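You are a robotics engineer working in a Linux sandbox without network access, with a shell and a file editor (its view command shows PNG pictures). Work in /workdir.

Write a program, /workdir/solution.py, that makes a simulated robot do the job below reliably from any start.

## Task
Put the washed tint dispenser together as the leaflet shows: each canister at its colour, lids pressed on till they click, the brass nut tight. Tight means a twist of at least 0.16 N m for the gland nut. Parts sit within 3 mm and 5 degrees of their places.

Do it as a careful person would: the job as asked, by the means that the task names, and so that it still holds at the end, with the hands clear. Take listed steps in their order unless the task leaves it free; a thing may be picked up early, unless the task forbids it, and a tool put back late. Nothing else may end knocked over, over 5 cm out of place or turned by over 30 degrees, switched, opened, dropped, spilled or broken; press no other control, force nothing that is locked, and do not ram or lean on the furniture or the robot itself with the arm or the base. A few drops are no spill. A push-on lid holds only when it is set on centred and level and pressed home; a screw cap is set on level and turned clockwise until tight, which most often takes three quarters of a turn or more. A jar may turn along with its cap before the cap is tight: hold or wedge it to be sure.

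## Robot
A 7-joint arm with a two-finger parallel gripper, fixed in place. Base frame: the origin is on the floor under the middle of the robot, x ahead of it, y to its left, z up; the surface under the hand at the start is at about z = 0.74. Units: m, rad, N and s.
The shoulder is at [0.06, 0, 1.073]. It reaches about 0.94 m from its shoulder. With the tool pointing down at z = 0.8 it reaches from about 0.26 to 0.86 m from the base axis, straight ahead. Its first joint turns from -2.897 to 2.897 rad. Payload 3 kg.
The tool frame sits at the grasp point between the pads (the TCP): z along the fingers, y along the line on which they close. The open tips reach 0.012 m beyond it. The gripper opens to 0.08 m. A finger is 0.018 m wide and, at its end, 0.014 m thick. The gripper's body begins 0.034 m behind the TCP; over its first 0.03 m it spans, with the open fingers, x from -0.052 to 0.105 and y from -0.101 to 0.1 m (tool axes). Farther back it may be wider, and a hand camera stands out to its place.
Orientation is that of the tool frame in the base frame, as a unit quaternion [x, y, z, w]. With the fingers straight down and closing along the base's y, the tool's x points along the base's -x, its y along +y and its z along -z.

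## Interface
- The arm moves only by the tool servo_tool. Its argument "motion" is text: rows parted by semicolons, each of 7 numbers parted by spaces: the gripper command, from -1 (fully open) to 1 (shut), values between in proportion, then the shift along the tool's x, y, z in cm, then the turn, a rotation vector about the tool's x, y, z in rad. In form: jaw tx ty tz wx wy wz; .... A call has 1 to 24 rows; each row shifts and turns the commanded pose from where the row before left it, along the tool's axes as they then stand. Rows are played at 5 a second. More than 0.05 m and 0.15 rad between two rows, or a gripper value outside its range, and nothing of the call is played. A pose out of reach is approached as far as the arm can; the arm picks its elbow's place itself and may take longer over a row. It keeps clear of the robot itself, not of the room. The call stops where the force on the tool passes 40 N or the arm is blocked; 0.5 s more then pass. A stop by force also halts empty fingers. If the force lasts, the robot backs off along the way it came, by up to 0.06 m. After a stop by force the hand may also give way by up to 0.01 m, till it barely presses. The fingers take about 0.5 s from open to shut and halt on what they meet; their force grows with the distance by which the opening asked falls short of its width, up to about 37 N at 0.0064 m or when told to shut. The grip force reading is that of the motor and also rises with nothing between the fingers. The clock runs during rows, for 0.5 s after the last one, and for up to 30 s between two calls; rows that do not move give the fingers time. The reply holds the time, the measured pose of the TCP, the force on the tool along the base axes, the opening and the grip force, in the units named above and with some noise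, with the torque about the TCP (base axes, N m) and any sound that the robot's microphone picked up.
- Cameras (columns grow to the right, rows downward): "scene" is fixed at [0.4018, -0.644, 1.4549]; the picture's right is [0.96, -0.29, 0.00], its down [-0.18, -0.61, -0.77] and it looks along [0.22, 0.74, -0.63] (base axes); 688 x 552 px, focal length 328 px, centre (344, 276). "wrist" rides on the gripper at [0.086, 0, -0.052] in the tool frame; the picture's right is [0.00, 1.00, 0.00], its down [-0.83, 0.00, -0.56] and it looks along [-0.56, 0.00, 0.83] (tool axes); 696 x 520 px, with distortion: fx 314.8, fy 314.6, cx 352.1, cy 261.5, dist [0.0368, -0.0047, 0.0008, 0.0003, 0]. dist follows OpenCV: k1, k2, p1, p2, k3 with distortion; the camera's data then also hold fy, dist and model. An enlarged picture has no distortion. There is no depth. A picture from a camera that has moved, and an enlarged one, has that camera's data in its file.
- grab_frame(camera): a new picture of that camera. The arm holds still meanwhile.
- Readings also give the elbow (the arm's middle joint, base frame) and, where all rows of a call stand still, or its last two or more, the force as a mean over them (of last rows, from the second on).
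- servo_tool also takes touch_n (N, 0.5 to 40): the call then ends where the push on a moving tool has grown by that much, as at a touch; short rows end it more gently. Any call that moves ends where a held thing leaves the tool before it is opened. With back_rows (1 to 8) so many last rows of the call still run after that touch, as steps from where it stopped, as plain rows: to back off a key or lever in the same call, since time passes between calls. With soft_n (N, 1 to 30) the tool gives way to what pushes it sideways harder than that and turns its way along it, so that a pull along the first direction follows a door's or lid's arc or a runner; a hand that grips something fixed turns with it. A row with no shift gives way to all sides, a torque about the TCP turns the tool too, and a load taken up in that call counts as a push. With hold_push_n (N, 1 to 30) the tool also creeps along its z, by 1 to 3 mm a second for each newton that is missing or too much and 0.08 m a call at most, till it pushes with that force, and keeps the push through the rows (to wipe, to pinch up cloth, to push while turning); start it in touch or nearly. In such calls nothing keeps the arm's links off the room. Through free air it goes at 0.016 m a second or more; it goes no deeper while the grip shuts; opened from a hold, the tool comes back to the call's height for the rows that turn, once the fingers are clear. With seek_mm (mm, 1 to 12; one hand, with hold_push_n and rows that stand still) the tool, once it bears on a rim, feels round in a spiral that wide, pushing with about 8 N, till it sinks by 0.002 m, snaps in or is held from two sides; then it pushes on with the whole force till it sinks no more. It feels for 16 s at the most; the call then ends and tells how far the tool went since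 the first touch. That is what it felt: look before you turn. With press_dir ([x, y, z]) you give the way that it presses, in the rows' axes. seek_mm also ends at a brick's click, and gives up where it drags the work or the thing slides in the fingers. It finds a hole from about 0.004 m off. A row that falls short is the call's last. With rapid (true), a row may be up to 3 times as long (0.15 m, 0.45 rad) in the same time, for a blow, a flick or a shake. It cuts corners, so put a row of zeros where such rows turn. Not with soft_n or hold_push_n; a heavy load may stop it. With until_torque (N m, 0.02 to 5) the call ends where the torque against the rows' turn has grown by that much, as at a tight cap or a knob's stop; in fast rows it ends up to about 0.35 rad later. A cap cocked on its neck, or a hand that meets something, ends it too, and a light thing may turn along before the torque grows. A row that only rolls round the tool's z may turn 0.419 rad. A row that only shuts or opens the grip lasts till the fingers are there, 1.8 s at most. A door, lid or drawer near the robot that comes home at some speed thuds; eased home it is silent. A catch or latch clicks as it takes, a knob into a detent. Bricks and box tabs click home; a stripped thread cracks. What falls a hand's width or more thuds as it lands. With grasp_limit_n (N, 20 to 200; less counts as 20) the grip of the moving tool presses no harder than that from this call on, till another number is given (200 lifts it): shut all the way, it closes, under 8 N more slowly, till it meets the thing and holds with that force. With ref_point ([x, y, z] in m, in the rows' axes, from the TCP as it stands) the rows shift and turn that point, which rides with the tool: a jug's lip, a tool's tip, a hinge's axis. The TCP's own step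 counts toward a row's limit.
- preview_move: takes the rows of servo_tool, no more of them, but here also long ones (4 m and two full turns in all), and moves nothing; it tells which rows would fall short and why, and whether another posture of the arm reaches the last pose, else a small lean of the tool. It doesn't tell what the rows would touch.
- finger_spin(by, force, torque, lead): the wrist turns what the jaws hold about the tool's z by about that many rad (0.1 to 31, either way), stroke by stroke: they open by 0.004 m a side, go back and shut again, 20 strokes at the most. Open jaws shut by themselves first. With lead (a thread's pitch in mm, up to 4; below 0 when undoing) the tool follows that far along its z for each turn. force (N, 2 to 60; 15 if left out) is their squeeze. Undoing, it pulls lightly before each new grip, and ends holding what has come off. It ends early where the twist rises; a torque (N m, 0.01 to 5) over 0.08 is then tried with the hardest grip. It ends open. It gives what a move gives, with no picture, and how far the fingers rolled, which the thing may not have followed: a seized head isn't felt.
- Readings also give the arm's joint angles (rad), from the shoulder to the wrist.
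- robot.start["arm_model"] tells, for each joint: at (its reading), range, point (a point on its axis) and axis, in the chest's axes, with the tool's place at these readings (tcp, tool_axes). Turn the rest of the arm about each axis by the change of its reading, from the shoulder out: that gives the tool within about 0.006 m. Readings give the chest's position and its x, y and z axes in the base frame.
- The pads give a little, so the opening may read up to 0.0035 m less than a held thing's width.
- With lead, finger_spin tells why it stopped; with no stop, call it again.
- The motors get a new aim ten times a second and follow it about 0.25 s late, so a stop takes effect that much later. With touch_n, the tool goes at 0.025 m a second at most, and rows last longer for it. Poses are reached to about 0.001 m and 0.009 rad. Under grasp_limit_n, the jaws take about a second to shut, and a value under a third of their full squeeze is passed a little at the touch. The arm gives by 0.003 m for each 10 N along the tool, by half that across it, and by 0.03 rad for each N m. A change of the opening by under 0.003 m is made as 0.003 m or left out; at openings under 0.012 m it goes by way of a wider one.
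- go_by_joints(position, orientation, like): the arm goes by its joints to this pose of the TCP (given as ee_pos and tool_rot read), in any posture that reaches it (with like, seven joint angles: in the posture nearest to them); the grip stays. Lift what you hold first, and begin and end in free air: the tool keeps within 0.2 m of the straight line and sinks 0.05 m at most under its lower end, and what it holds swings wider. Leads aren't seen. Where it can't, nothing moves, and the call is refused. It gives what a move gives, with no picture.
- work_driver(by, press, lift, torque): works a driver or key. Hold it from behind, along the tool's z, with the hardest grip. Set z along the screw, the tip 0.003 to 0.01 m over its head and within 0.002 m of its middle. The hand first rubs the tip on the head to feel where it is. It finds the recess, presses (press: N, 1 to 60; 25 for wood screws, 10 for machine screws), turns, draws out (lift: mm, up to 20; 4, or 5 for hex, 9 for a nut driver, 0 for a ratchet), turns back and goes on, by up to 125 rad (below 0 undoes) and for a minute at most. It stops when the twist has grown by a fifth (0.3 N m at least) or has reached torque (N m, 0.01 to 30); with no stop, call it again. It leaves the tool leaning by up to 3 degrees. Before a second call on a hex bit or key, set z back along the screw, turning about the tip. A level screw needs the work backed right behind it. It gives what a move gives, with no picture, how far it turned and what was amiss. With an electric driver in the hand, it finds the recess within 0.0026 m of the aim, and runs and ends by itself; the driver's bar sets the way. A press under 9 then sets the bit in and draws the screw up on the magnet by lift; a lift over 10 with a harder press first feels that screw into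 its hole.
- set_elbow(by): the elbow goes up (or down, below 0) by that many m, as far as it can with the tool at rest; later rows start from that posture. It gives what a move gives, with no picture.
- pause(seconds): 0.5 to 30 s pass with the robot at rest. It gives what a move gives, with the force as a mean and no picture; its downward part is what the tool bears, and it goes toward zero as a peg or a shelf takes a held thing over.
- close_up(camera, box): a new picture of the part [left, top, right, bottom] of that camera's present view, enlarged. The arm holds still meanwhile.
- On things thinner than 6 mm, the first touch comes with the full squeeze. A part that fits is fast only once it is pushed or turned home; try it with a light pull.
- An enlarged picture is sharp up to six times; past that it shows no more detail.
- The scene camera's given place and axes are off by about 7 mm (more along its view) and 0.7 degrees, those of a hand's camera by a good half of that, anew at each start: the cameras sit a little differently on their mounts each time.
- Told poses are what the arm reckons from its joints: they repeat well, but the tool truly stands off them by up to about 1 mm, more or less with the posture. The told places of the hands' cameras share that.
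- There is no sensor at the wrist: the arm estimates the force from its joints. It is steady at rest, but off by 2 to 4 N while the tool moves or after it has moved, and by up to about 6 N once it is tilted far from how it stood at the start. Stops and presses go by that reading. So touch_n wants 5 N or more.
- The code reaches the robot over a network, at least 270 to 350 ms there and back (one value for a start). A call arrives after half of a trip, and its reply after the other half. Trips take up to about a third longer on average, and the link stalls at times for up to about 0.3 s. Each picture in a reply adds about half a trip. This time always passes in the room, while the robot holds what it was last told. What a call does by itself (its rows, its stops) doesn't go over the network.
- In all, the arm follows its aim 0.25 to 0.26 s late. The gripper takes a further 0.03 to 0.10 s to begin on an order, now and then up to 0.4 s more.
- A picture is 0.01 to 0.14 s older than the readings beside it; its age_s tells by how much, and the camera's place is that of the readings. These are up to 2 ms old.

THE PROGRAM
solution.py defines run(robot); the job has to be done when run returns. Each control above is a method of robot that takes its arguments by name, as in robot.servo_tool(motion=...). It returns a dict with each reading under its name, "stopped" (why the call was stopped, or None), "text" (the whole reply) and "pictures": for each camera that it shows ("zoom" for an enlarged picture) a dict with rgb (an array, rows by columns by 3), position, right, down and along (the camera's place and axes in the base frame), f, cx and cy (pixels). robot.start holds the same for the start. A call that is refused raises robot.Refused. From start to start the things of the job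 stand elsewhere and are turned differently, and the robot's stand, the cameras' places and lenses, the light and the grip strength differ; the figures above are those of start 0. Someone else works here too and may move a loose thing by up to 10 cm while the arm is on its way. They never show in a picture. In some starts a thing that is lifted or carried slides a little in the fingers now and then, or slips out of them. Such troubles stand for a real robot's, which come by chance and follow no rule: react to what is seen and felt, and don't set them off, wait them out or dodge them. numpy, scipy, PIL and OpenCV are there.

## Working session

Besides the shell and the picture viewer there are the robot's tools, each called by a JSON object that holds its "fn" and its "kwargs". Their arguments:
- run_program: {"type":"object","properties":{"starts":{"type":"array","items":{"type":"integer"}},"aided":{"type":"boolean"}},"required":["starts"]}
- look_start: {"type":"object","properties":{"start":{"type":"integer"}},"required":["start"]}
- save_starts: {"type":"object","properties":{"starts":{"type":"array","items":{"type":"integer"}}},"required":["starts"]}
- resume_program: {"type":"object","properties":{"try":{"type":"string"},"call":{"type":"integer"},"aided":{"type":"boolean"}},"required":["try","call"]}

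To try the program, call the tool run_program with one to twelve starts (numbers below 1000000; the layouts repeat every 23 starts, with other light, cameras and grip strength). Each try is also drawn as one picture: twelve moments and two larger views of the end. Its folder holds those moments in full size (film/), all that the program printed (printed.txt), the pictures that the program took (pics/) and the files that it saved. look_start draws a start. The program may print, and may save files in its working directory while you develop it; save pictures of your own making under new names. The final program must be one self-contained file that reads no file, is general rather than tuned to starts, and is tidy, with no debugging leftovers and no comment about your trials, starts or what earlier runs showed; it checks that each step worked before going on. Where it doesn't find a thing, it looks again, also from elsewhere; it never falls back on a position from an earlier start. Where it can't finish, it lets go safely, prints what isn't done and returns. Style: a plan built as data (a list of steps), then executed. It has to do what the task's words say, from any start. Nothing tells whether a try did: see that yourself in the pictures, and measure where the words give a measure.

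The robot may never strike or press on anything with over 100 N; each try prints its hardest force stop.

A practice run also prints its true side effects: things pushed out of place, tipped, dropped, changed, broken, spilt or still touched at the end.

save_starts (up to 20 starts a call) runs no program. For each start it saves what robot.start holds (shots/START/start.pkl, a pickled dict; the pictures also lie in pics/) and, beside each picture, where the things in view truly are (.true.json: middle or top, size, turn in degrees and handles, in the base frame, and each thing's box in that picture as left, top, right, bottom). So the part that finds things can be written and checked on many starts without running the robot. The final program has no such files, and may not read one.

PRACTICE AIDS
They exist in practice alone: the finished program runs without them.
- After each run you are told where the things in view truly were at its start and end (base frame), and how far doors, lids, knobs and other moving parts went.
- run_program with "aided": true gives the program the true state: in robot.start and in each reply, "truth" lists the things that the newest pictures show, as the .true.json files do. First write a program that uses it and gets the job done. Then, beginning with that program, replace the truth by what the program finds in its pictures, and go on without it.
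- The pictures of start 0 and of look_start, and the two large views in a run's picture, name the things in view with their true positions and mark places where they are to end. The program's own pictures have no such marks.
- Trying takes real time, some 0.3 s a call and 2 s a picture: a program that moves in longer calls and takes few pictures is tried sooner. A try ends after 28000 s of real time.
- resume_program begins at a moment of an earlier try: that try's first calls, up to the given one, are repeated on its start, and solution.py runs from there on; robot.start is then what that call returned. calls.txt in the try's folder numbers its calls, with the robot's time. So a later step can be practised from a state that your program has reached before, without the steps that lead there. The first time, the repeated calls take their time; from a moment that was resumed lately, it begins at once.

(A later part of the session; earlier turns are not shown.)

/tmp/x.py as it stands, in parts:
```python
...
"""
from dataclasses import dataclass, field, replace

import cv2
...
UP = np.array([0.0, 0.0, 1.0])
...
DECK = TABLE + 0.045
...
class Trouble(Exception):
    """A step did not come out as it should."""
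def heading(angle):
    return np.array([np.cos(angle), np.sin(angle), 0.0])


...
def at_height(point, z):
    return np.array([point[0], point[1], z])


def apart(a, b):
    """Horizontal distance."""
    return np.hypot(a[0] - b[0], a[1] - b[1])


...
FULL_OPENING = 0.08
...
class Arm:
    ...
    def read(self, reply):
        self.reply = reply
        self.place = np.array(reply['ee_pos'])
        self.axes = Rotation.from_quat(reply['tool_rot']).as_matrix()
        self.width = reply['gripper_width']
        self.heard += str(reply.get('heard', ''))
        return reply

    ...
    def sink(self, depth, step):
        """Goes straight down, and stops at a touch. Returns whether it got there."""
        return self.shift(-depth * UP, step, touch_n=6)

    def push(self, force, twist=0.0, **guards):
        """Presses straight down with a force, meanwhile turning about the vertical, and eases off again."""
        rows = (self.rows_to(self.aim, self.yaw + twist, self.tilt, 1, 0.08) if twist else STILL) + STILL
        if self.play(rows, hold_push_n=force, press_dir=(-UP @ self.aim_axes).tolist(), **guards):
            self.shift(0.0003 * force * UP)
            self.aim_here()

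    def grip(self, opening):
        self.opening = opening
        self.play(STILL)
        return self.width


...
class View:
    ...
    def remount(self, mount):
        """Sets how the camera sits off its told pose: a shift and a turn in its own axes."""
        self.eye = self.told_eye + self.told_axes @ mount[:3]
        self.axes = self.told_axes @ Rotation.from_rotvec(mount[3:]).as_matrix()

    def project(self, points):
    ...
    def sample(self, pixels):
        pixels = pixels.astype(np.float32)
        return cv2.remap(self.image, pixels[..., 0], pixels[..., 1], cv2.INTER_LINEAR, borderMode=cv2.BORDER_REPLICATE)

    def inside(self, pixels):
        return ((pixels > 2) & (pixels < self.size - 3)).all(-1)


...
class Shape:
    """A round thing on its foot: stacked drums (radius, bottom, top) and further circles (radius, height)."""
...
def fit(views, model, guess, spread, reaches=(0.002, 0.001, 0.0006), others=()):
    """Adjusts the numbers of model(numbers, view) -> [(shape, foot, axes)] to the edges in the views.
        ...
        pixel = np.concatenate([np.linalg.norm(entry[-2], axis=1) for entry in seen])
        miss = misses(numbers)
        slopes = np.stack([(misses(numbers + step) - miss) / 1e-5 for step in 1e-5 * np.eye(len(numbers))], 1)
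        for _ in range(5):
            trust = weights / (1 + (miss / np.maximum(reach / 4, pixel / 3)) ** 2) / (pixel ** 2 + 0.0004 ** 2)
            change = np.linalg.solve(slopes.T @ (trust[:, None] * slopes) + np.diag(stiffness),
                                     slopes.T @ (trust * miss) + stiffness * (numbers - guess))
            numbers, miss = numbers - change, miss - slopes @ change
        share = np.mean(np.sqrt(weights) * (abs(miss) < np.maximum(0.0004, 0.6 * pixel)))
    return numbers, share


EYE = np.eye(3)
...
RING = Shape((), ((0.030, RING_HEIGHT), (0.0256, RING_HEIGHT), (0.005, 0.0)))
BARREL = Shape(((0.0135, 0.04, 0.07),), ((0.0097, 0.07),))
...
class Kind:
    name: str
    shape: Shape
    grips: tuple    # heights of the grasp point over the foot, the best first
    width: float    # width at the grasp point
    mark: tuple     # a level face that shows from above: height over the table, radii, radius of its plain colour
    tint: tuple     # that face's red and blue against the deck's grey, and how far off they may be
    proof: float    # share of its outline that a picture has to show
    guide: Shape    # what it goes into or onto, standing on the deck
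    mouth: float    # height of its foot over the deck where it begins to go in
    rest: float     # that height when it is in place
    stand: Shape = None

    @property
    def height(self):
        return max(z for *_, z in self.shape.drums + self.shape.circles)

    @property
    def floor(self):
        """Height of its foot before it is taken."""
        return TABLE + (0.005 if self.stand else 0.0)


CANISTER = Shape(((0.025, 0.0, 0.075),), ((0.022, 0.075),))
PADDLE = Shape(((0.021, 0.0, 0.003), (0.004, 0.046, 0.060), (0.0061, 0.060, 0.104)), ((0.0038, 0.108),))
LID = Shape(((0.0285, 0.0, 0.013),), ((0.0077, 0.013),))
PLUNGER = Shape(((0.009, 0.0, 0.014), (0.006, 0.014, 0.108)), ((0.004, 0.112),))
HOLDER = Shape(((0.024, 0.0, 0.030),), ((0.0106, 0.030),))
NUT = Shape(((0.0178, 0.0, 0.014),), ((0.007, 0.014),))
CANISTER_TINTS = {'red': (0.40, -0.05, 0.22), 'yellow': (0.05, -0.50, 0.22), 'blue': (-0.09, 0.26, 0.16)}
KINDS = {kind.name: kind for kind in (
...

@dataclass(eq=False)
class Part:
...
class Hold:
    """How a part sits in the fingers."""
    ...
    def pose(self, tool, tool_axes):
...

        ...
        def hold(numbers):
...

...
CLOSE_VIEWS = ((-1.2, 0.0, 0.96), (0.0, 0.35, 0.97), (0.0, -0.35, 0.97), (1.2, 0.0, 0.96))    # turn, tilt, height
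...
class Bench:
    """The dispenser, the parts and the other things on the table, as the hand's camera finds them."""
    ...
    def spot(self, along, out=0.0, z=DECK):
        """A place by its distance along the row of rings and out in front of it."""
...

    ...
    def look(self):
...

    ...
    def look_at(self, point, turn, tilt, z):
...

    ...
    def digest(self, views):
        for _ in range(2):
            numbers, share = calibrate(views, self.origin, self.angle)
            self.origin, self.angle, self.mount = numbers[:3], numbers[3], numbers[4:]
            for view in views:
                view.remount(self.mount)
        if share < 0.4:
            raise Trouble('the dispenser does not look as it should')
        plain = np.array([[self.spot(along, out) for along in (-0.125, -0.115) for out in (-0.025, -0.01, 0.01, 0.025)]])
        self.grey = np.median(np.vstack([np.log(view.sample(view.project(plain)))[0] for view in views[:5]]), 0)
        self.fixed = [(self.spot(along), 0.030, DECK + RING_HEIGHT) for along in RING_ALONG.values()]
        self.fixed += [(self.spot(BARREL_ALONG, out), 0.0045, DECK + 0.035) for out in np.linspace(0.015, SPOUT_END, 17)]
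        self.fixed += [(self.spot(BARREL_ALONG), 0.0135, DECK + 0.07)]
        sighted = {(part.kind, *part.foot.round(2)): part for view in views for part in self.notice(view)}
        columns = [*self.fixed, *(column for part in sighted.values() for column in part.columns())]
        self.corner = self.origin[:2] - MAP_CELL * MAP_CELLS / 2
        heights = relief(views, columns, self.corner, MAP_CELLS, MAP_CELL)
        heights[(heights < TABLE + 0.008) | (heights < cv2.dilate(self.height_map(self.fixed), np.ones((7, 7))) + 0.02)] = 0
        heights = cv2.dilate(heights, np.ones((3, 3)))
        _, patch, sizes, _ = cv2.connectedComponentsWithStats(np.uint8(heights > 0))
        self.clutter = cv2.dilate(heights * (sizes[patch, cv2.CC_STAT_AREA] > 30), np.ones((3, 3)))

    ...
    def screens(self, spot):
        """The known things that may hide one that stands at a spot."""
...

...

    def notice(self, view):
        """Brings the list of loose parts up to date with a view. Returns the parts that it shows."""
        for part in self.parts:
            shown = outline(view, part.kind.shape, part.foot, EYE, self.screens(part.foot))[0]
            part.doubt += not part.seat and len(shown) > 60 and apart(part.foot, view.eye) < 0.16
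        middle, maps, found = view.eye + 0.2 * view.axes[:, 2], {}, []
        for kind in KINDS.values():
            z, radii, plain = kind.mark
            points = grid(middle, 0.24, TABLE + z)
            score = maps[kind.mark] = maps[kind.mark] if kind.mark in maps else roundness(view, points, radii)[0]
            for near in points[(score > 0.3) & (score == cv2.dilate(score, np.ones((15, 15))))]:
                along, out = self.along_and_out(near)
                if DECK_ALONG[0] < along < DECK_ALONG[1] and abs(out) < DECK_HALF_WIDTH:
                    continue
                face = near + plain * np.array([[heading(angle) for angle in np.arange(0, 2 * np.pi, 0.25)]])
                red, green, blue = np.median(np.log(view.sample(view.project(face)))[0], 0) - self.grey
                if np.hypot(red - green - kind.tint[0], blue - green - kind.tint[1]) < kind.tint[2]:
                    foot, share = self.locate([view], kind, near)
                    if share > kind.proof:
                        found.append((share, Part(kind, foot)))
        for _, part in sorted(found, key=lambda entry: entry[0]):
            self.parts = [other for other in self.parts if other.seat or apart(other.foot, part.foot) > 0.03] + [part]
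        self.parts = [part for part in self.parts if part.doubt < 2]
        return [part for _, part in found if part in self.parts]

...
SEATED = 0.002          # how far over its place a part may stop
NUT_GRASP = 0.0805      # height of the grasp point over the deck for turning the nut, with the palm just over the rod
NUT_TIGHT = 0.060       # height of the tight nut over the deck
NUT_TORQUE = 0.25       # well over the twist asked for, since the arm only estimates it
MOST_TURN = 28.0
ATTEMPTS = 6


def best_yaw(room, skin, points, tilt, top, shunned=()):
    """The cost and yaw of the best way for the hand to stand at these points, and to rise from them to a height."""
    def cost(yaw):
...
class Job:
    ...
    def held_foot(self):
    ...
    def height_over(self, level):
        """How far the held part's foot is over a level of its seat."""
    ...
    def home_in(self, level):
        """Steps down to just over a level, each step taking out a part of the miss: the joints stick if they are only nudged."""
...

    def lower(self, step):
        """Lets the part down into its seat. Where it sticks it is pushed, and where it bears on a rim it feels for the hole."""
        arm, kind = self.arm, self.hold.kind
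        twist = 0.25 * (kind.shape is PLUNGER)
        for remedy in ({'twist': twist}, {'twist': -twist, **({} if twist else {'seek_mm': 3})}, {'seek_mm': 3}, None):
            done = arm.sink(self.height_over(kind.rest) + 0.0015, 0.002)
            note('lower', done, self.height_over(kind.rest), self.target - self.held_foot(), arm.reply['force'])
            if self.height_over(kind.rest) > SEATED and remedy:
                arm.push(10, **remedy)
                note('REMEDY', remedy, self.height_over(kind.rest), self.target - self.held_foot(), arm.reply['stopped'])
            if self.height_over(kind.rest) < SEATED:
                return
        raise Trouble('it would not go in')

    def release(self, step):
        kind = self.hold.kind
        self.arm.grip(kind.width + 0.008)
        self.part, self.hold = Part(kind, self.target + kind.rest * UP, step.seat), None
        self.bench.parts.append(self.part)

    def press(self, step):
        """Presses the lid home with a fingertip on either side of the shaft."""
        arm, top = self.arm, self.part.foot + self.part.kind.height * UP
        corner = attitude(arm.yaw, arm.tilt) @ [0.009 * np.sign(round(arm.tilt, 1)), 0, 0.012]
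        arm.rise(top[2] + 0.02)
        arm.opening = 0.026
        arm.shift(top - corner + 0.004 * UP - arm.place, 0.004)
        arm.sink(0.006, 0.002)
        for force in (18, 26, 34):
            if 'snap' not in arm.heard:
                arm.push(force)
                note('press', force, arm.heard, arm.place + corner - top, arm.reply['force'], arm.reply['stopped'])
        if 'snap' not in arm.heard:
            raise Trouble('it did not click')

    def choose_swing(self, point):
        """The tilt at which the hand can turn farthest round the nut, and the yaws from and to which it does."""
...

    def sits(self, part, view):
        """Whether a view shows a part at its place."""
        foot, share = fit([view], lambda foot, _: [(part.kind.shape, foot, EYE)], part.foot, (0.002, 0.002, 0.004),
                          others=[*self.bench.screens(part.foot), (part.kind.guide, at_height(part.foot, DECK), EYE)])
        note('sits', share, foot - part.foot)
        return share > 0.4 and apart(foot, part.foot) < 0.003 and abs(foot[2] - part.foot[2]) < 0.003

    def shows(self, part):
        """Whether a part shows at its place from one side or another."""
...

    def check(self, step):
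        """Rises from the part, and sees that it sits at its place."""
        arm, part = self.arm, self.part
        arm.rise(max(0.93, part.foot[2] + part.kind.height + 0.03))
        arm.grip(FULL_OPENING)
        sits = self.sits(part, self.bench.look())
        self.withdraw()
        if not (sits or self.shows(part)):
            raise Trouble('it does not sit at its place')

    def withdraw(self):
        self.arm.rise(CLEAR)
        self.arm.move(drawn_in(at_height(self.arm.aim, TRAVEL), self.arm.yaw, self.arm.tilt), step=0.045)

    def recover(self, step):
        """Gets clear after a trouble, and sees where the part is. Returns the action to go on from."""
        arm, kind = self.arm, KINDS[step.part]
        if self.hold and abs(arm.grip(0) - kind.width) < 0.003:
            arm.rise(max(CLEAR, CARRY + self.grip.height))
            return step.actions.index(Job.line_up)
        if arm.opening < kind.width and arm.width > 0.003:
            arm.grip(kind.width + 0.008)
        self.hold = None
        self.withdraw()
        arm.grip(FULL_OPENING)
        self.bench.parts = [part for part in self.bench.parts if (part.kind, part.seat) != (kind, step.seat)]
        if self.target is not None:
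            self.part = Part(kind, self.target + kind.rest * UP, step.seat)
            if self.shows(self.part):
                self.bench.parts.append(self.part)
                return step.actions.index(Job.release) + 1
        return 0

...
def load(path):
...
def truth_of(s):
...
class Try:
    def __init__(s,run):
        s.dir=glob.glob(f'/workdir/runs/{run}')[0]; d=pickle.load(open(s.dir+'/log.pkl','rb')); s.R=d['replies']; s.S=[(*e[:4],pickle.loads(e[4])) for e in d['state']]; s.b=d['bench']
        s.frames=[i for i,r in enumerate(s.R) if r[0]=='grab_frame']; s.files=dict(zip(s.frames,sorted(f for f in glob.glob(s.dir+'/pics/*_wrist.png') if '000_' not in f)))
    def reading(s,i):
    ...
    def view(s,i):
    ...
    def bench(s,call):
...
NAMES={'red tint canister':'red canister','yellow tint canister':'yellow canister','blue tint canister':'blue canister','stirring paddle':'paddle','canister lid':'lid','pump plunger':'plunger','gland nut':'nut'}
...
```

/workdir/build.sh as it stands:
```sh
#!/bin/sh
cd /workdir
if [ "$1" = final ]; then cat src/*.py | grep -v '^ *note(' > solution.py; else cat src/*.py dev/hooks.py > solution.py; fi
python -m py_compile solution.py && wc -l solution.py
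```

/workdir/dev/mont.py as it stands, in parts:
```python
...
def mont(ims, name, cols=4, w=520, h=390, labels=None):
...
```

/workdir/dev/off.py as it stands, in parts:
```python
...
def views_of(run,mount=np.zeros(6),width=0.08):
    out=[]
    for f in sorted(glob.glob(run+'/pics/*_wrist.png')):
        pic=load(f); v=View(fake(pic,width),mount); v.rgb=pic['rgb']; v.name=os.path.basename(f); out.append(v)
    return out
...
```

```bash
cd /workdir && cat > dev/t14.py <<'EOF'
T=Try('030_start3'); B,st=T.bench(600); tg=st['target']; print(tg)
fr=[i for i in T.frames if 677<i<695]; views=[T.view(i) for i in fr]
rod=(PLUNGER,at_height(tg,DECK),EYE)
for z in (0.060,0.063,0.066,0.070,0.073):
    foot,share=fit(views,lambda f,_:[(NUT,f,EYE)],tg+z*UP,(0.002,0.002,0.004),others=[rod])
    print(z,share,1000*(foot-tg),[round(fit([v],lambda f,_:[(NUT,f,EYE)],tg+z*UP,(0.002,0.002,0.004),others=[rod])[1],2) for v in views])
ims=[]
for v in views:
    u=v.project(tg+0.075*UP).astype(int); ims.append(v.rgb[max(u[1]-60,0):u[1]+60,max(u[0]-80,0):u[0]+80])
mont(ims,'/tmp/m.png',cols=4,w=400,h=300)
EOF
cat src/*.py dev/off.py dev/t14.py > /tmp/x.py; python /tmp/x.py
```

```text
[0.7614 0.3902 0.7853]
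0.06 0.13392124 [ 0.0215  0.017  60.1794] [0.0, np.float32(0.13), 0.0, 0.0]
0.063 0.10887321 [ 0.1593  0.073  64.2446] [0.0, np.float32(0.11), 0.0, 0.0]
0.066 0.22189441 [-0.0441 -0.0804 65.541 ] [0.0, np.float32(0.22), 0.0, 0.0]
0.07 0.0 [ 0.  0. 70.] [0.0, 0.0, 0.0, 0.0]
0.073 0.0 [ 0.  0. 73.] [0.0, 0.0, 0.0, 0.0]Traceback (most recent call last):
  File "/tmp/x.py", line 1155, in <module>
    mont(ims,'/tmp/m.png',cols=4,w=400,h=300)
    ~~~~^^^^^^^^^^^^^^^^^^^^^^^^^^^^^^^^^^^^^
  File "/workdir/dev/mont.py", line 5, in mont
    s=min(w/im.shape[1],h/im.shape[0]); im=cv2.resize(im,None,fx=s,fy=s,interpolation=cv2.INTER_AREA if s<1 else cv2.INTER_CUBIC)
                        ~^~~~~~~~~~~~
ZeroDivisionError: division by zero
```

View /tmp/m.png

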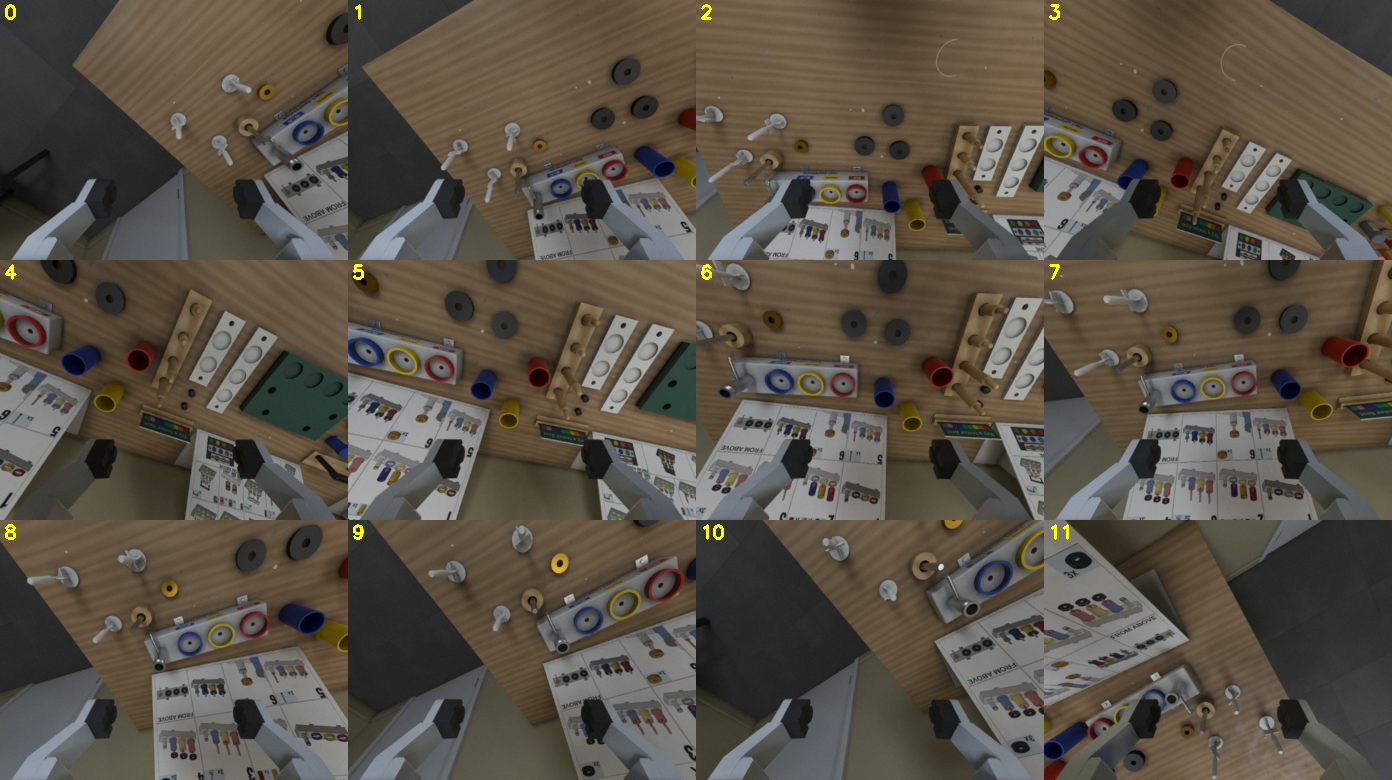

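```bash
cd /workdir && ls runs/030_start3/pics/*_wrist.png | wc -l; grep -c grab_frame runs/030_start3/calls.txt; grep grab_frame runs/030_start3/calls.txt | awk '{printf "%s ",$1}' | cut -c1-700; echo; ls runs/030_start3/pics/ | grep wrist.png | sed 's/_wrist.png//' | tr '\n' ' '; echo; ls runs/030_start9/pics/*_wrist.png | wc -l; grep -c grab_frame runs/030_start9/calls.txt
```

```text
204
203
3 6 9 12 15 20 23 26 30 33 36 39 42 45 48 51 56 59 63 66 69 72 78 82 86 92 96 99 115 120 124 128 134 138 141 157 162 166 170 176 180 183 199 204 208 212 218 222 225 236 241 245 249 255 259 262 272 277 283 287 293 298 301 311 317 321 326 332 336 339 363 368 372 377 383 387 390 406 411 415 420 426 430 433 455 461 465 469 475 479 482 496 501 505 510 516 521 524 683 686 689 692 696 699 702 706 709 712 715 718 721 724 727 732 735 739 742 745 748 758 761 764 767 771 774 777 781 784 787 790 793 796 799 802 807 810 813 817 820 823 833 836 839 842 846 849 852 855 858 861 864 867 870 873 876 882 885 888 891 894 897 907 910 913 916 920 923 926 930 933 936 939 942 945 948 951 956 959 962 966 969 972 982

000 003 007 011 015 019 025 029 032 038 041 045 049 052 056 060 063 070 074 079 083 086 090 098 1000 1003 1006 1009 1012 1015 1021 1024 1027 1031 1034 1037 103 1047 1050 1053 1056 1060 1063 1066 1069 1072 1075 1079 1082 1085 1088 108 1091 1097 1100 1103 1106 1109 1112 115 119 123 141 147 151 156 163 167 170 188 193 198 202 209 213 216 234 239 244 248 255 259 262 274 279 284 288 294 299 302 313 318 324 329 335 340 344 354 361 365 370 377 381 384 409 414 419 424 430 434 437 454 459 464 469 475 479 483 505 512 516 520 526 530 533 548 553 557 563 569 574 577 742 745 748 751 755 758 761 766 769 772 775 778 781 784 787 792 795 799 802 805 808 819 822 825 828 832 835 838 842 845 848 851 854 857 860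 864 869 872 875 879 882 885 895 898 901 904 909 912 915 918 921 924 927 930 933 936 939 945 948 951 954 957 960 971 974 977 980 984 987 990 994 997 
110
109
```

```bash
cd /workdir && sed -i "s#sorted(f for f in glob.glob(s.dir+'/pics/\*_wrist.png') if '000_' not in f)#sorted((f for f in glob.glob(s.dir+'/pics/*_wrist.png') if '/000_' not in f),key=lambda f:int(os.path.basename(f).split('_')[0]))#" dev/off.py && cat src/*.py dev/off.py dev/t14.py > /tmp/x.py; python /tmp/x.py
```

```text
[0.7614 0.3902 0.7853]
0.06 0.85591596 [-0.1578 -0.7833 60.0787] [np.float32(0.85), np.float32(0.85), np.float32(0.9), np.float32(0.94)]
0.063 0.8546078 [-0.1644 -0.7859 60.0854] [np.float32(0.84), np.float32(0.26), np.float32(0.9), np.float32(0.93)]
0.066 0.31292218 [-0.1628 -0.8145 65.4773] [np.float32(0.32), np.float32(0.31), np.float32(0.33), np.float32(0.32)]
0.07 0.2200269 [-0.183  -0.5331 70.1185] [np.float32(0.23), np.float32(0.22), np.float32(0.23), np.float32(0.39)]
0.073 0.3562636 [-0.1803 -0.8229 74.0802] [np.float32(0.28), np.float32(0.39), np.float32(0.41), np.float32(0.38)]
```

View /tmp/m.png

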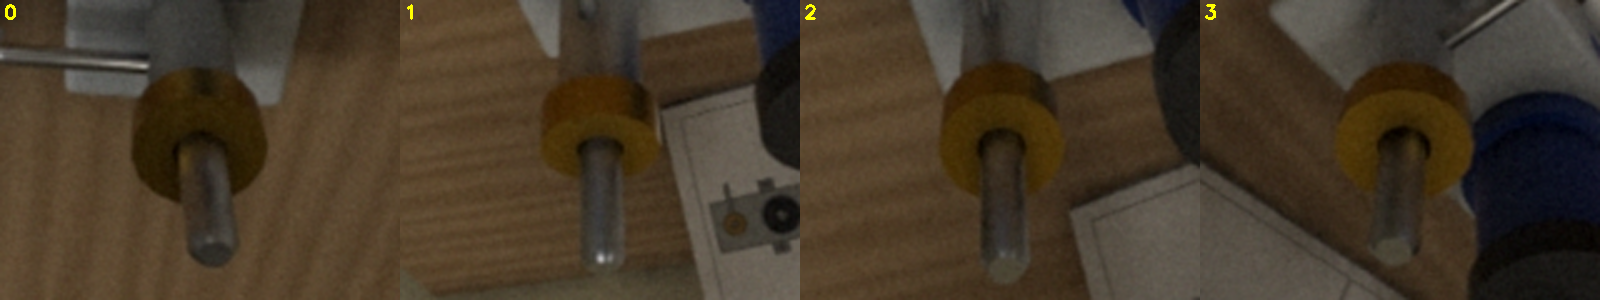

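```bash
cd /workdir && grep stroke runs/030_start3/log.txt | tail -13 | cut -c1-120; python - <<'EOF'
import pickle,glob
for s in (3,5,9,13,15):
    d=pickle.load(open(f'runs/030_start{s}/log.pkl','rb'))['replies']
    print(s,[(d[i-1][2]['ft_torque'][2],r['ft_torque'][2],r['stopped'] and r['stopped'][11:17]) for i,(n,kw,r) in enumerate(d) if 'until_torque' in kw][-12:])
EOF
```

```text
616 stroke 15.400 0 0.0351 32.900 [0.7 -0.1 0.3] [0.7, -0.5, -0.8] [0.09, 0.11, -0.08]
621 stroke 16.500 0 0.0351 32.900 [-0.3 -0.2 -0.2] [-2.1, -0.7, 1.1] [0.2, -0.35, 0.18]
626 stroke 17.600 0 0.0351 33.100 [-0.4 0.0 -0.7] [0.3, -0.1, -0.3] [0.15, 0.05, -0.04]
631 stroke 18.143 1 0.0351 33.300 [-0.1 1.0 -0.0] [0.8, -2.2, 0.2] [0.26, 0.11, 0.21]
636 stroke 19.243 0 0.0347 32.900 [-0.3 -0.3 -0.1] [1.4, 0.0, -0.3] [0.07, 0.06, -0.03]
641 stroke 20.343 0 0.0347 33.300 [0.3 -0.4 0.1] [-0.3, -0.2, 0.2] [0.12, -0.1, -0.03]
646 stroke 21.443 0 0.0343 33.100 [-0.1 0.1 -0.3] [0.1, -2.1, 1.2] [0.29, -0.03, 0.19]
651 stroke 22.543 0 0.0343 32.800 [-0.2 0.6 -0.1] [0.5, -1.3, -2.1] [0.09, 0.08, 0.01]
656 stroke 23.643 0 0.0343 32.700 [0.1 -0.3 -0.1] [1.0, 0.1, -0.2] [0.07, 0.21, 0.07]
661 stroke 24.743 0 0.0347 32.700 [0.2 0.0 -0.0] [-1.3, -0.3, 0.2] [0.2, -0.16, 0.05]
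666 stroke 25.843 0 0.0347 32.600 [-0.2 0.9 0.1] [0.1, -2.5, -1.3] [0.42, -0.07, -0.04]
671 stroke 26.943 0 0.0351 33.300 [-0.3 0.9 -0.1] [0.6, 0.9, -2.5] [-0.11, 0.15, 0.07]
676 stroke 28.043 0 0.0351 33.000 [-0.2 0.1 0.1] [-0.3, 0.4, -0.5] [0.05, -0.08, 0.19]
3 [(0.14, 0.18, None), (0.07, -0.04, None), (-0.02, 0.21, 'row 7:'), (0.06, -0.03, None), (0.06, -0.03, None), (-0.01, 0.19, None), (-0.13, 0.01, None), (0.08, 0.07, None), (0.12, 0.05, None), (0.13, -0.04, None), (-0.04, 0.07, None), (0.08, 0.19, None)]
5 [(-0.24, -0.21, None), (-0.18, -0.23, None), (-0.26, -0.26, None), (-0.18, -0.16, None), (-0.1, -0.21, None), (-0.34, -0.21, None), (-0.24, -0.32, None), (-0.07, -0.13, None), (-0.32, -0.27, 'row 5:'), (-0.1, -0.2, 'row 8:'), (-0.2, -0.18, 'row 2:'), (-0.16, -0.22, 'row 2:')]
9 [(0.03, -0.01, None), (0.2, 0.1, None), (-0.08, -0.13, None), (-0.12, 0.09, 'row 11'), (0.16, 0.04, None), (0.01, 0.09, None), (-0.04, 0.18, 'row 5:'), (0.03, 0.13, None), (-0.12, 0.01, 'row 7:'), (0.0, -0.12, 'row 3:'), (0.06, -0.18, 'row 3:'), (0.02, -0.04, 'row 2:')]
13 [(0.01, -0.02, None), (-0.12, -0.02, None), (-0.06, -0.05, None), (-0.11, -0.09, None), (-0.1, 0.09, None), (-0.16, 0.0, 'row 11'), (-0.07, -0.06, None), (-0.02, -0.12, None), (0.06, -0.05, 'row 8:'), (-0.07, -0.16, 'row 4:'), (-0.01, -0.28, 'row 3:'), (0.07, -0.2, 'row 2:')]
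15 [(0.0, 0.1, None), (0.03, 0.11, None), (-0.01, 0.04, None), (-0.01, 0.05, None), (-0.03, 0.1, None), (-0.05, 0.11, None), (0.13, 0.05, None), (0.13, 0.03, None), (0.1, -0.2, 'row 19'), (0.09, -0.05, 'row 3:'), (0.01, -0.1, 'row 3:'), (0.16, -0.05, 'row 5:')]
```

```bash
cd /workdir && python - <<'EOF'
def edit(p,*pairs):
    s=open(p).read()
    for a,b in pairs:
        assert s.count(a)==1,(p,a,s.count(a)); s=s.replace(a,b)
    open(p,'w').write(s)
open('dev/ed.py','w').write('''def edit(p,*pairs):
    s=open(p).read()
    for a,b in pairs:
        assert s.count(a)==1,(p,a,s.count(a)); s=s.replace(a,b)
    open(p,'w').write(s)
def between(p,a,b,new):
    s=open(p).read(); i=s.index(a); j=s.index(b,i) if b else len(s); open(p,'w').write(s[:i]+new+s[j:])
''')
from dev.ed import *
edit('src/a_base.py',('''    def inside(self, pixels):''','''    def tint(self, points):
        """Red and blue against green on a plain face, as logarithms."""
        red, green, blue = np.log(np.median(self.sample(self.project(np.array([points])))[0], 0) ** 2 - 5)
        return np.array([red - green, blue - green])

    def inside(self, pixels):'''))
edit('src/b_fit.py',('''        share = np.mean(np.sqrt(weights) * (abs(miss) < np.maximum(0.0004, 0.6 * pixel)))''',
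'''        share = np.sum(np.sqrt(weights) * (abs(miss) < np.maximum(0.0004, 0.6 * pixel))) / max(len(miss), 30)'''))
between('src/d_parts.py','CANISTER_TINTS =','@dataclass(eq=False)','''CANISTER_TINTS = {'red': (0.9, -0.17, 0.45), 'yellow': (0.17, -1.0, 0.55), 'blue': (-0.13, 0.5, 0.35)}
KINDS = {kind.name: kind for kind in (
    *(Kind(f'{colour} canister', CANISTER, grips=(0.062, 0.070), width=0.050, mark=(0.075, (0.025, 0.022), 0.0235),
           tint=tint, proof=0.4, guide=RING, mouth=0.014, rim=0.014, rest=0.0) for colour, tint in CANISTER_TINTS.items()),
    Kind('paddle', PADDLE, grips=(0.092, 0.101), width=0.0122, mark=(0.003, (0.021,), 0.015),
         tint=(0.03, -0.04, 0.12), proof=0.5, guide=CANISTER, mouth=0.075, rim=0.075, rest=0.005),
    Kind('lid', LID, grips=(0.016, 0.018), width=0.0565, mark=(0.013, (0.0285, 0.0077), 0.018),
         tint=(0.01, 0.02, 0.14), proof=0.6, guide=CANISTER, mouth=0.113, rim=0.075, rest=0.067),
    Kind('plunger', PLUNGER, grips=(0.096, 0.104), width=0.012, mark=(0.030, (0.024, 0.0106), 0.017),
         tint=(0.19, -0.31, 0.16), proof=0.55, guide=BARREL, mouth=0.070, rim=0.070, rest=0.0, stand=HOLDER),
    Kind('nut', NUT, grips=(0.0165, 0.018), width=0.035, mark=(0.014, (0.0178, 0.007), 0.0125),
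         tint=(0.27, -1.15, 0.5), proof=0.55, guide=BARREL, mouth=0.112, rim=0.070, rest=0.066))}


''')
edit('src/d_parts.py',('''    mouth: float    # height of its foot over the deck where it begins to go in
''','''    mouth: float    # height of its foot over the deck where it begins to go in or on
    rim: float      # that height where it meets the rim of its guide
'''))
edit('src/e_bench.py',('''        plain = np.array([[self.spot(along, out) for along in (-0.125, -0.115) for out in (-0.025, -0.01, 0.01, 0.025)]])
        self.grey = np.median(np.vstack([np.log(view.sample(view.project(plain)))[0] for view in views[:5]]), 0)
''','''        plain = [self.spot(along, out) for along in (-0.125, -0.115) for out in (-0.025, -0.01, 0.01, 0.025)]
        self.grey = np.median([view.tint(plain) for view in views[:5]], 0)
'''),('''                face = near + plain * np.array([[heading(angle) for angle in np.arange(0, 2 * np.pi, 0.25)]])
                red, green, blue = np.median(np.log(view.sample(view.project(face)))[0], 0) - self.grey
                if np.hypot(red - green - kind.tint[0], blue - green - kind.tint[1]) < kind.tint[2]:
''','''                tint = view.tint([near + plain * heading(angle) for angle in np.arange(0, 2 * np.pi, 0.25)]) - self.grey
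                if apart(tint, kind.tint) < kind.tint[2]:
'''),('''    def notice(self, view):''','''    def seen_at(self, part, view):
        """Where a view shows a part on its seat, at whatever height, or None."""
        around = [(Shape(((radius, 0, top - DECK),)), middle, EYE) for middle, radius, top in self.fixed if apart(middle, part.foot) < 0.008]
        others = [*self.screens(part.foot), *around, (part.kind.guide, at_height(part.foot, DECK), EYE)]
        fits = [fit([view], lambda foot, _: [(part.kind.shape, foot, EYE)], part.foot + rise * UP, (0.002, 0.002, 0.003), others=others)
                for rise in (0, -0.003, 0.003, -0.006, 0.006)]
        foot, share = max(fits, key=lambda entry: entry[1] - 10 * abs(entry[0][2] - part.foot[2]))
        note('sits', share, foot - part.foot)
        return foot if share > 0.42 and apart(foot, part.foot) < 0.003 else None

    def sightings(self, part):
        """Where a part shows on its seat from one side after another."""
        return (self.seen_at(part, self.look_at(part.foot, turn, tilt, z)) for turn, tilt, z in CLOSE_VIEWS)

    def notice(self, view):'''))
between('src/f_job.py','    def lower(self','    def release','''    def lower(self, step):
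        """Lets the part down into its seat. Where it sticks it is pushed, and where it bears on a rim it feels for the hole."""
        arm, kind = self.arm, self.hold.kind
        if kind.rim < kind.mouth and arm.sink(self.height_over(kind.rim) - 0.008, 0.002):
            self.home_in(kind.rim)
        for remedy in PLUNGER_REMEDIES if kind.shape is PLUNGER else REMEDIES:
            done = arm.sink(self.height_over(kind.rest) + 0.0015, 0.002)
            note('lower', done, self.height_over(kind.rest), self.target - self.held_foot(), arm.reply['force'])
            if self.height_over(kind.rest) > SEATED:
                arm.push(**remedy)
                note('REMEDY', remedy, self.height_over(kind.rest), self.target - self.held_foot(), arm.reply['stopped'])
            if self.height_over(kind.rest) < SEATED:
                return
        if self.height_over(kind.rest) > (0.0045 if kind.shape is NUT else 0.003):
            raise Trouble('it would not go in')

''')
between('src/f_job.py','    def sits(self','    def withdraw','''    def check(self, step):
        """Rises from the part, and sees that it sits at its place."""
        arm, bench, part = self.arm, self.bench, self.part
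        arm.rise(max(0.93, part.foot[2] + part.kind.height + 0.03))
        arm.grip(FULL_OPENING)
        first = bench.seen_at(part, bench.look())
        self.withdraw()
        if not any(foot is not None and abs(foot[2] - part.foot[2]) < 0.003 for foot in chain([first], bench.sightings(part))):
            raise Trouble('it does not sit at its place')

''')
edit('src/f_job.py',('''            if self.shows(self.part):''','''            if any(foot is not None for foot in self.bench.sightings(self.part)):'''),
('MOST_TURN = 28.0\n','MOST_TURN = 40.0\n'),
('ATTEMPTS = 6\n','''ATTEMPTS = 6
REMEDIES = ({'force': 10}, {'force': 10, 'seek_mm': 3}, {'force': 14, 'seek_mm': 3}, {'force': 20})
PLUNGER_REMEDIES = ({'force': 10, 'twist': 0.25}, {'force': 10, 'twist': -0.25}, {'force': 14, 'seek_mm': 3},
                    {'force': 20, 'twist': 0.25}, {'force': 25, 'twist': -0.25})
'''))
edit('src/a_base.py',('from dataclasses import dataclass, field, replace\n','from dataclasses import dataclass, replace\nfrom itertools import chain\n'))
EOF
cat > dev/t15.py <<'EOF'
# seat checks: present vs absent
import collections
P=collections.defaultdict(list); N=collections.defaultdict(list); last=[]
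def note(*a): last[:]=a
for run in ['030_start3','030_start5','030_start7','030_start9','030_start13','030_start15']:
    T=Try(run)
    for k,(call,act,name,seat,st) in enumerate(T.S):
        if act=='check':
            B,_=T.bench(call); i=[f for f in T.frames if f>call][0]; v=T.view(i)
            part=[p for p in B.parts if np.allclose(p.foot,st['part'])][0]
            B.seen_at(part,v); P[name.split()[-1]].append((last[1],*(1000*last[2])))
        if act=='lower':
            B,_=T.bench(call); i=[f for f in T.frames if f<call][-2]; v=T.view(i); kind=KINDS[name]; v.held=[Hold(kind,*st['hold']).pose(v.tool,v.tool_axes)]
            B.seen_at(Part(kind,st['target']+kind.rest*UP,seat),v); N[name.split()[-1]].append(last[1])
for k in P:
    a=np.array(P[k]); print(k,'share',np.sort(a[:,0]).round(2)[[0,1,len(a)//2,-1]],'xy max',np.hypot(a[:,1],a[:,2]).max().round(1),'z',a[:,3].min().round(1),a[:,3].max().round(1),'absent',np.sort(N[k]).round(2)[-3:])
EOF
cat src/*.py dev/off.py dev/t15.py > /tmp/x.py; python /tmp/x.py; cat dev/t7.py
```

```text
canister share [0.91 0.93 0.95 0.98] xy max 1.2 z -1.0 0.8 absent [0.59 0.62 0.76]
paddle share [0.57 0.66 0.76 0.86] xy max 1.6 z -0.2 2.3 absent [0.46 0.46 0.48]
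lid share [0.69 0.74 0.8  0.87] xy max 1.2 z -2.1 -1.0 absent [0.3  0.32 0.32]
plunger share [0.66 0.69 0.78 0.84] xy max 1.1 z -0.5 1.0 absent [0.23 0.25 0.34]
nut share [0.75 0.79 0.83 0.87] xy max 0.5 z -1.2 -0.0 absent [0.29 0.32 0.34]
import pickle
NAMES={'red tint canister':'red canister','yellow tint canister':'yellow canister','blue tint canister':'blue canister','stirring paddle':'paddle','canister lid':'lid','pump plunger':'plunger','gland nut':'nut'}
ims=[]
for s,r in sorted(RUNS.items()):
    if len(sys.argv)>1 and str(s) not in sys.argv[1:]: continue
    V=views_of(r)[1:]; b=np.load(r+'/base.npy'); B=Bench(None); B.origin,B.angle=b[:3],b[3]; t=time.time(); B.digest(V)
    T=[(NAMES[t['name']],np.array(t['centre'])) for t in truth_of(s) if t['name'] in NAMES]
    miss=[(n,c[:2]) for n,c in T if not any(p.kind.name==n and apart(p.foot,c)<0.004 for p in B.parts)]
    extra=[(p.kind.name,p.foot[:2]) for p in B.parts if not any(p.kind.name==n and apart(p.foot,c)<0.004 for n,c in T)]
    print(s,'%.0fs'%(time.time()-t),len(B.parts),'miss',miss,'extra',extra,flush=True)
```

```bash
cd /workdir && python - <<'EOF'
from dev.ed import *
edit('src/e_bench.py',('share > 0.42','share > 0.5'))
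edit('src/f_job.py',('''            raise Trouble('it did not click')
''','''            raise Trouble('it did not click')
        self.part.foot = self.target + LID_HOME * UP
'''),('NUT_GRASP = ','LID_HOME = 0.066        # height of a clicked lid over the deck\nNUT_GRASP = '))
EOF
cat > dev/t16.py <<'EOF'
for run in sys.argv[1:]:
    T=Try(run); B=Bench(None); B.origin,B.angle=T.b['origin']+[0.002,-0.002,0],T.b['angle']; s=int(run.split('start')[1]); t=time.time()
    V=[T.view(i) for i in T.frames if i<T.S[0][0]][-22:]
    for v in V: v.remount(np.zeros(6))
    B.digest(V)
    Tr=[(NAMES[t['name']],np.array(t['centre'])) for t in truth_of(s) if t['name'] in NAMES]
    miss=[(n,c[:2]) for n,c in Tr if not any(p.kind.name==n and apart(p.foot,c)<0.004 for p in B.parts)]
    extra=[(p.kind.name,p.foot[:2]) for p in B.parts if not any(p.kind.name==n and apart(p.foot,c)<0.004 for n,c in Tr)]
    print(s,'%.0fs'%(time.time()-t),len(B.parts),'miss',miss,'extra',extra,flush=True)
EOF
cat src/*.py dev/off.py > /tmp/x.py; sed '/^if __name__/,$d' dev/t5.py >> /tmp/x.py; cat dev/t16.py >> /tmp/x.py; python /tmp/x.py 030_start3 030_start7 030_start9 028_start2 & python /tmp/x.py 030_start5 030_start13 030_start15 028_start16; wait; ./build.sh
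```

```text
3 25s 11 miss [] extra []
5 26s 12 miss [] extra [('paddle', array([0.668 , 0.3837]))]
7 27s 11 miss [] extra []
13 27s 10 miss [('paddle', array([0.415, 0.047]))] extra []
9 25s 11 miss [] extra []
15 27s 12 miss [] extra [('paddle', array([0.5683, 0.383 ]))]
2 27s 11 miss [] extra []
16 25s 11 miss [] extra []
1168 solution.py
```

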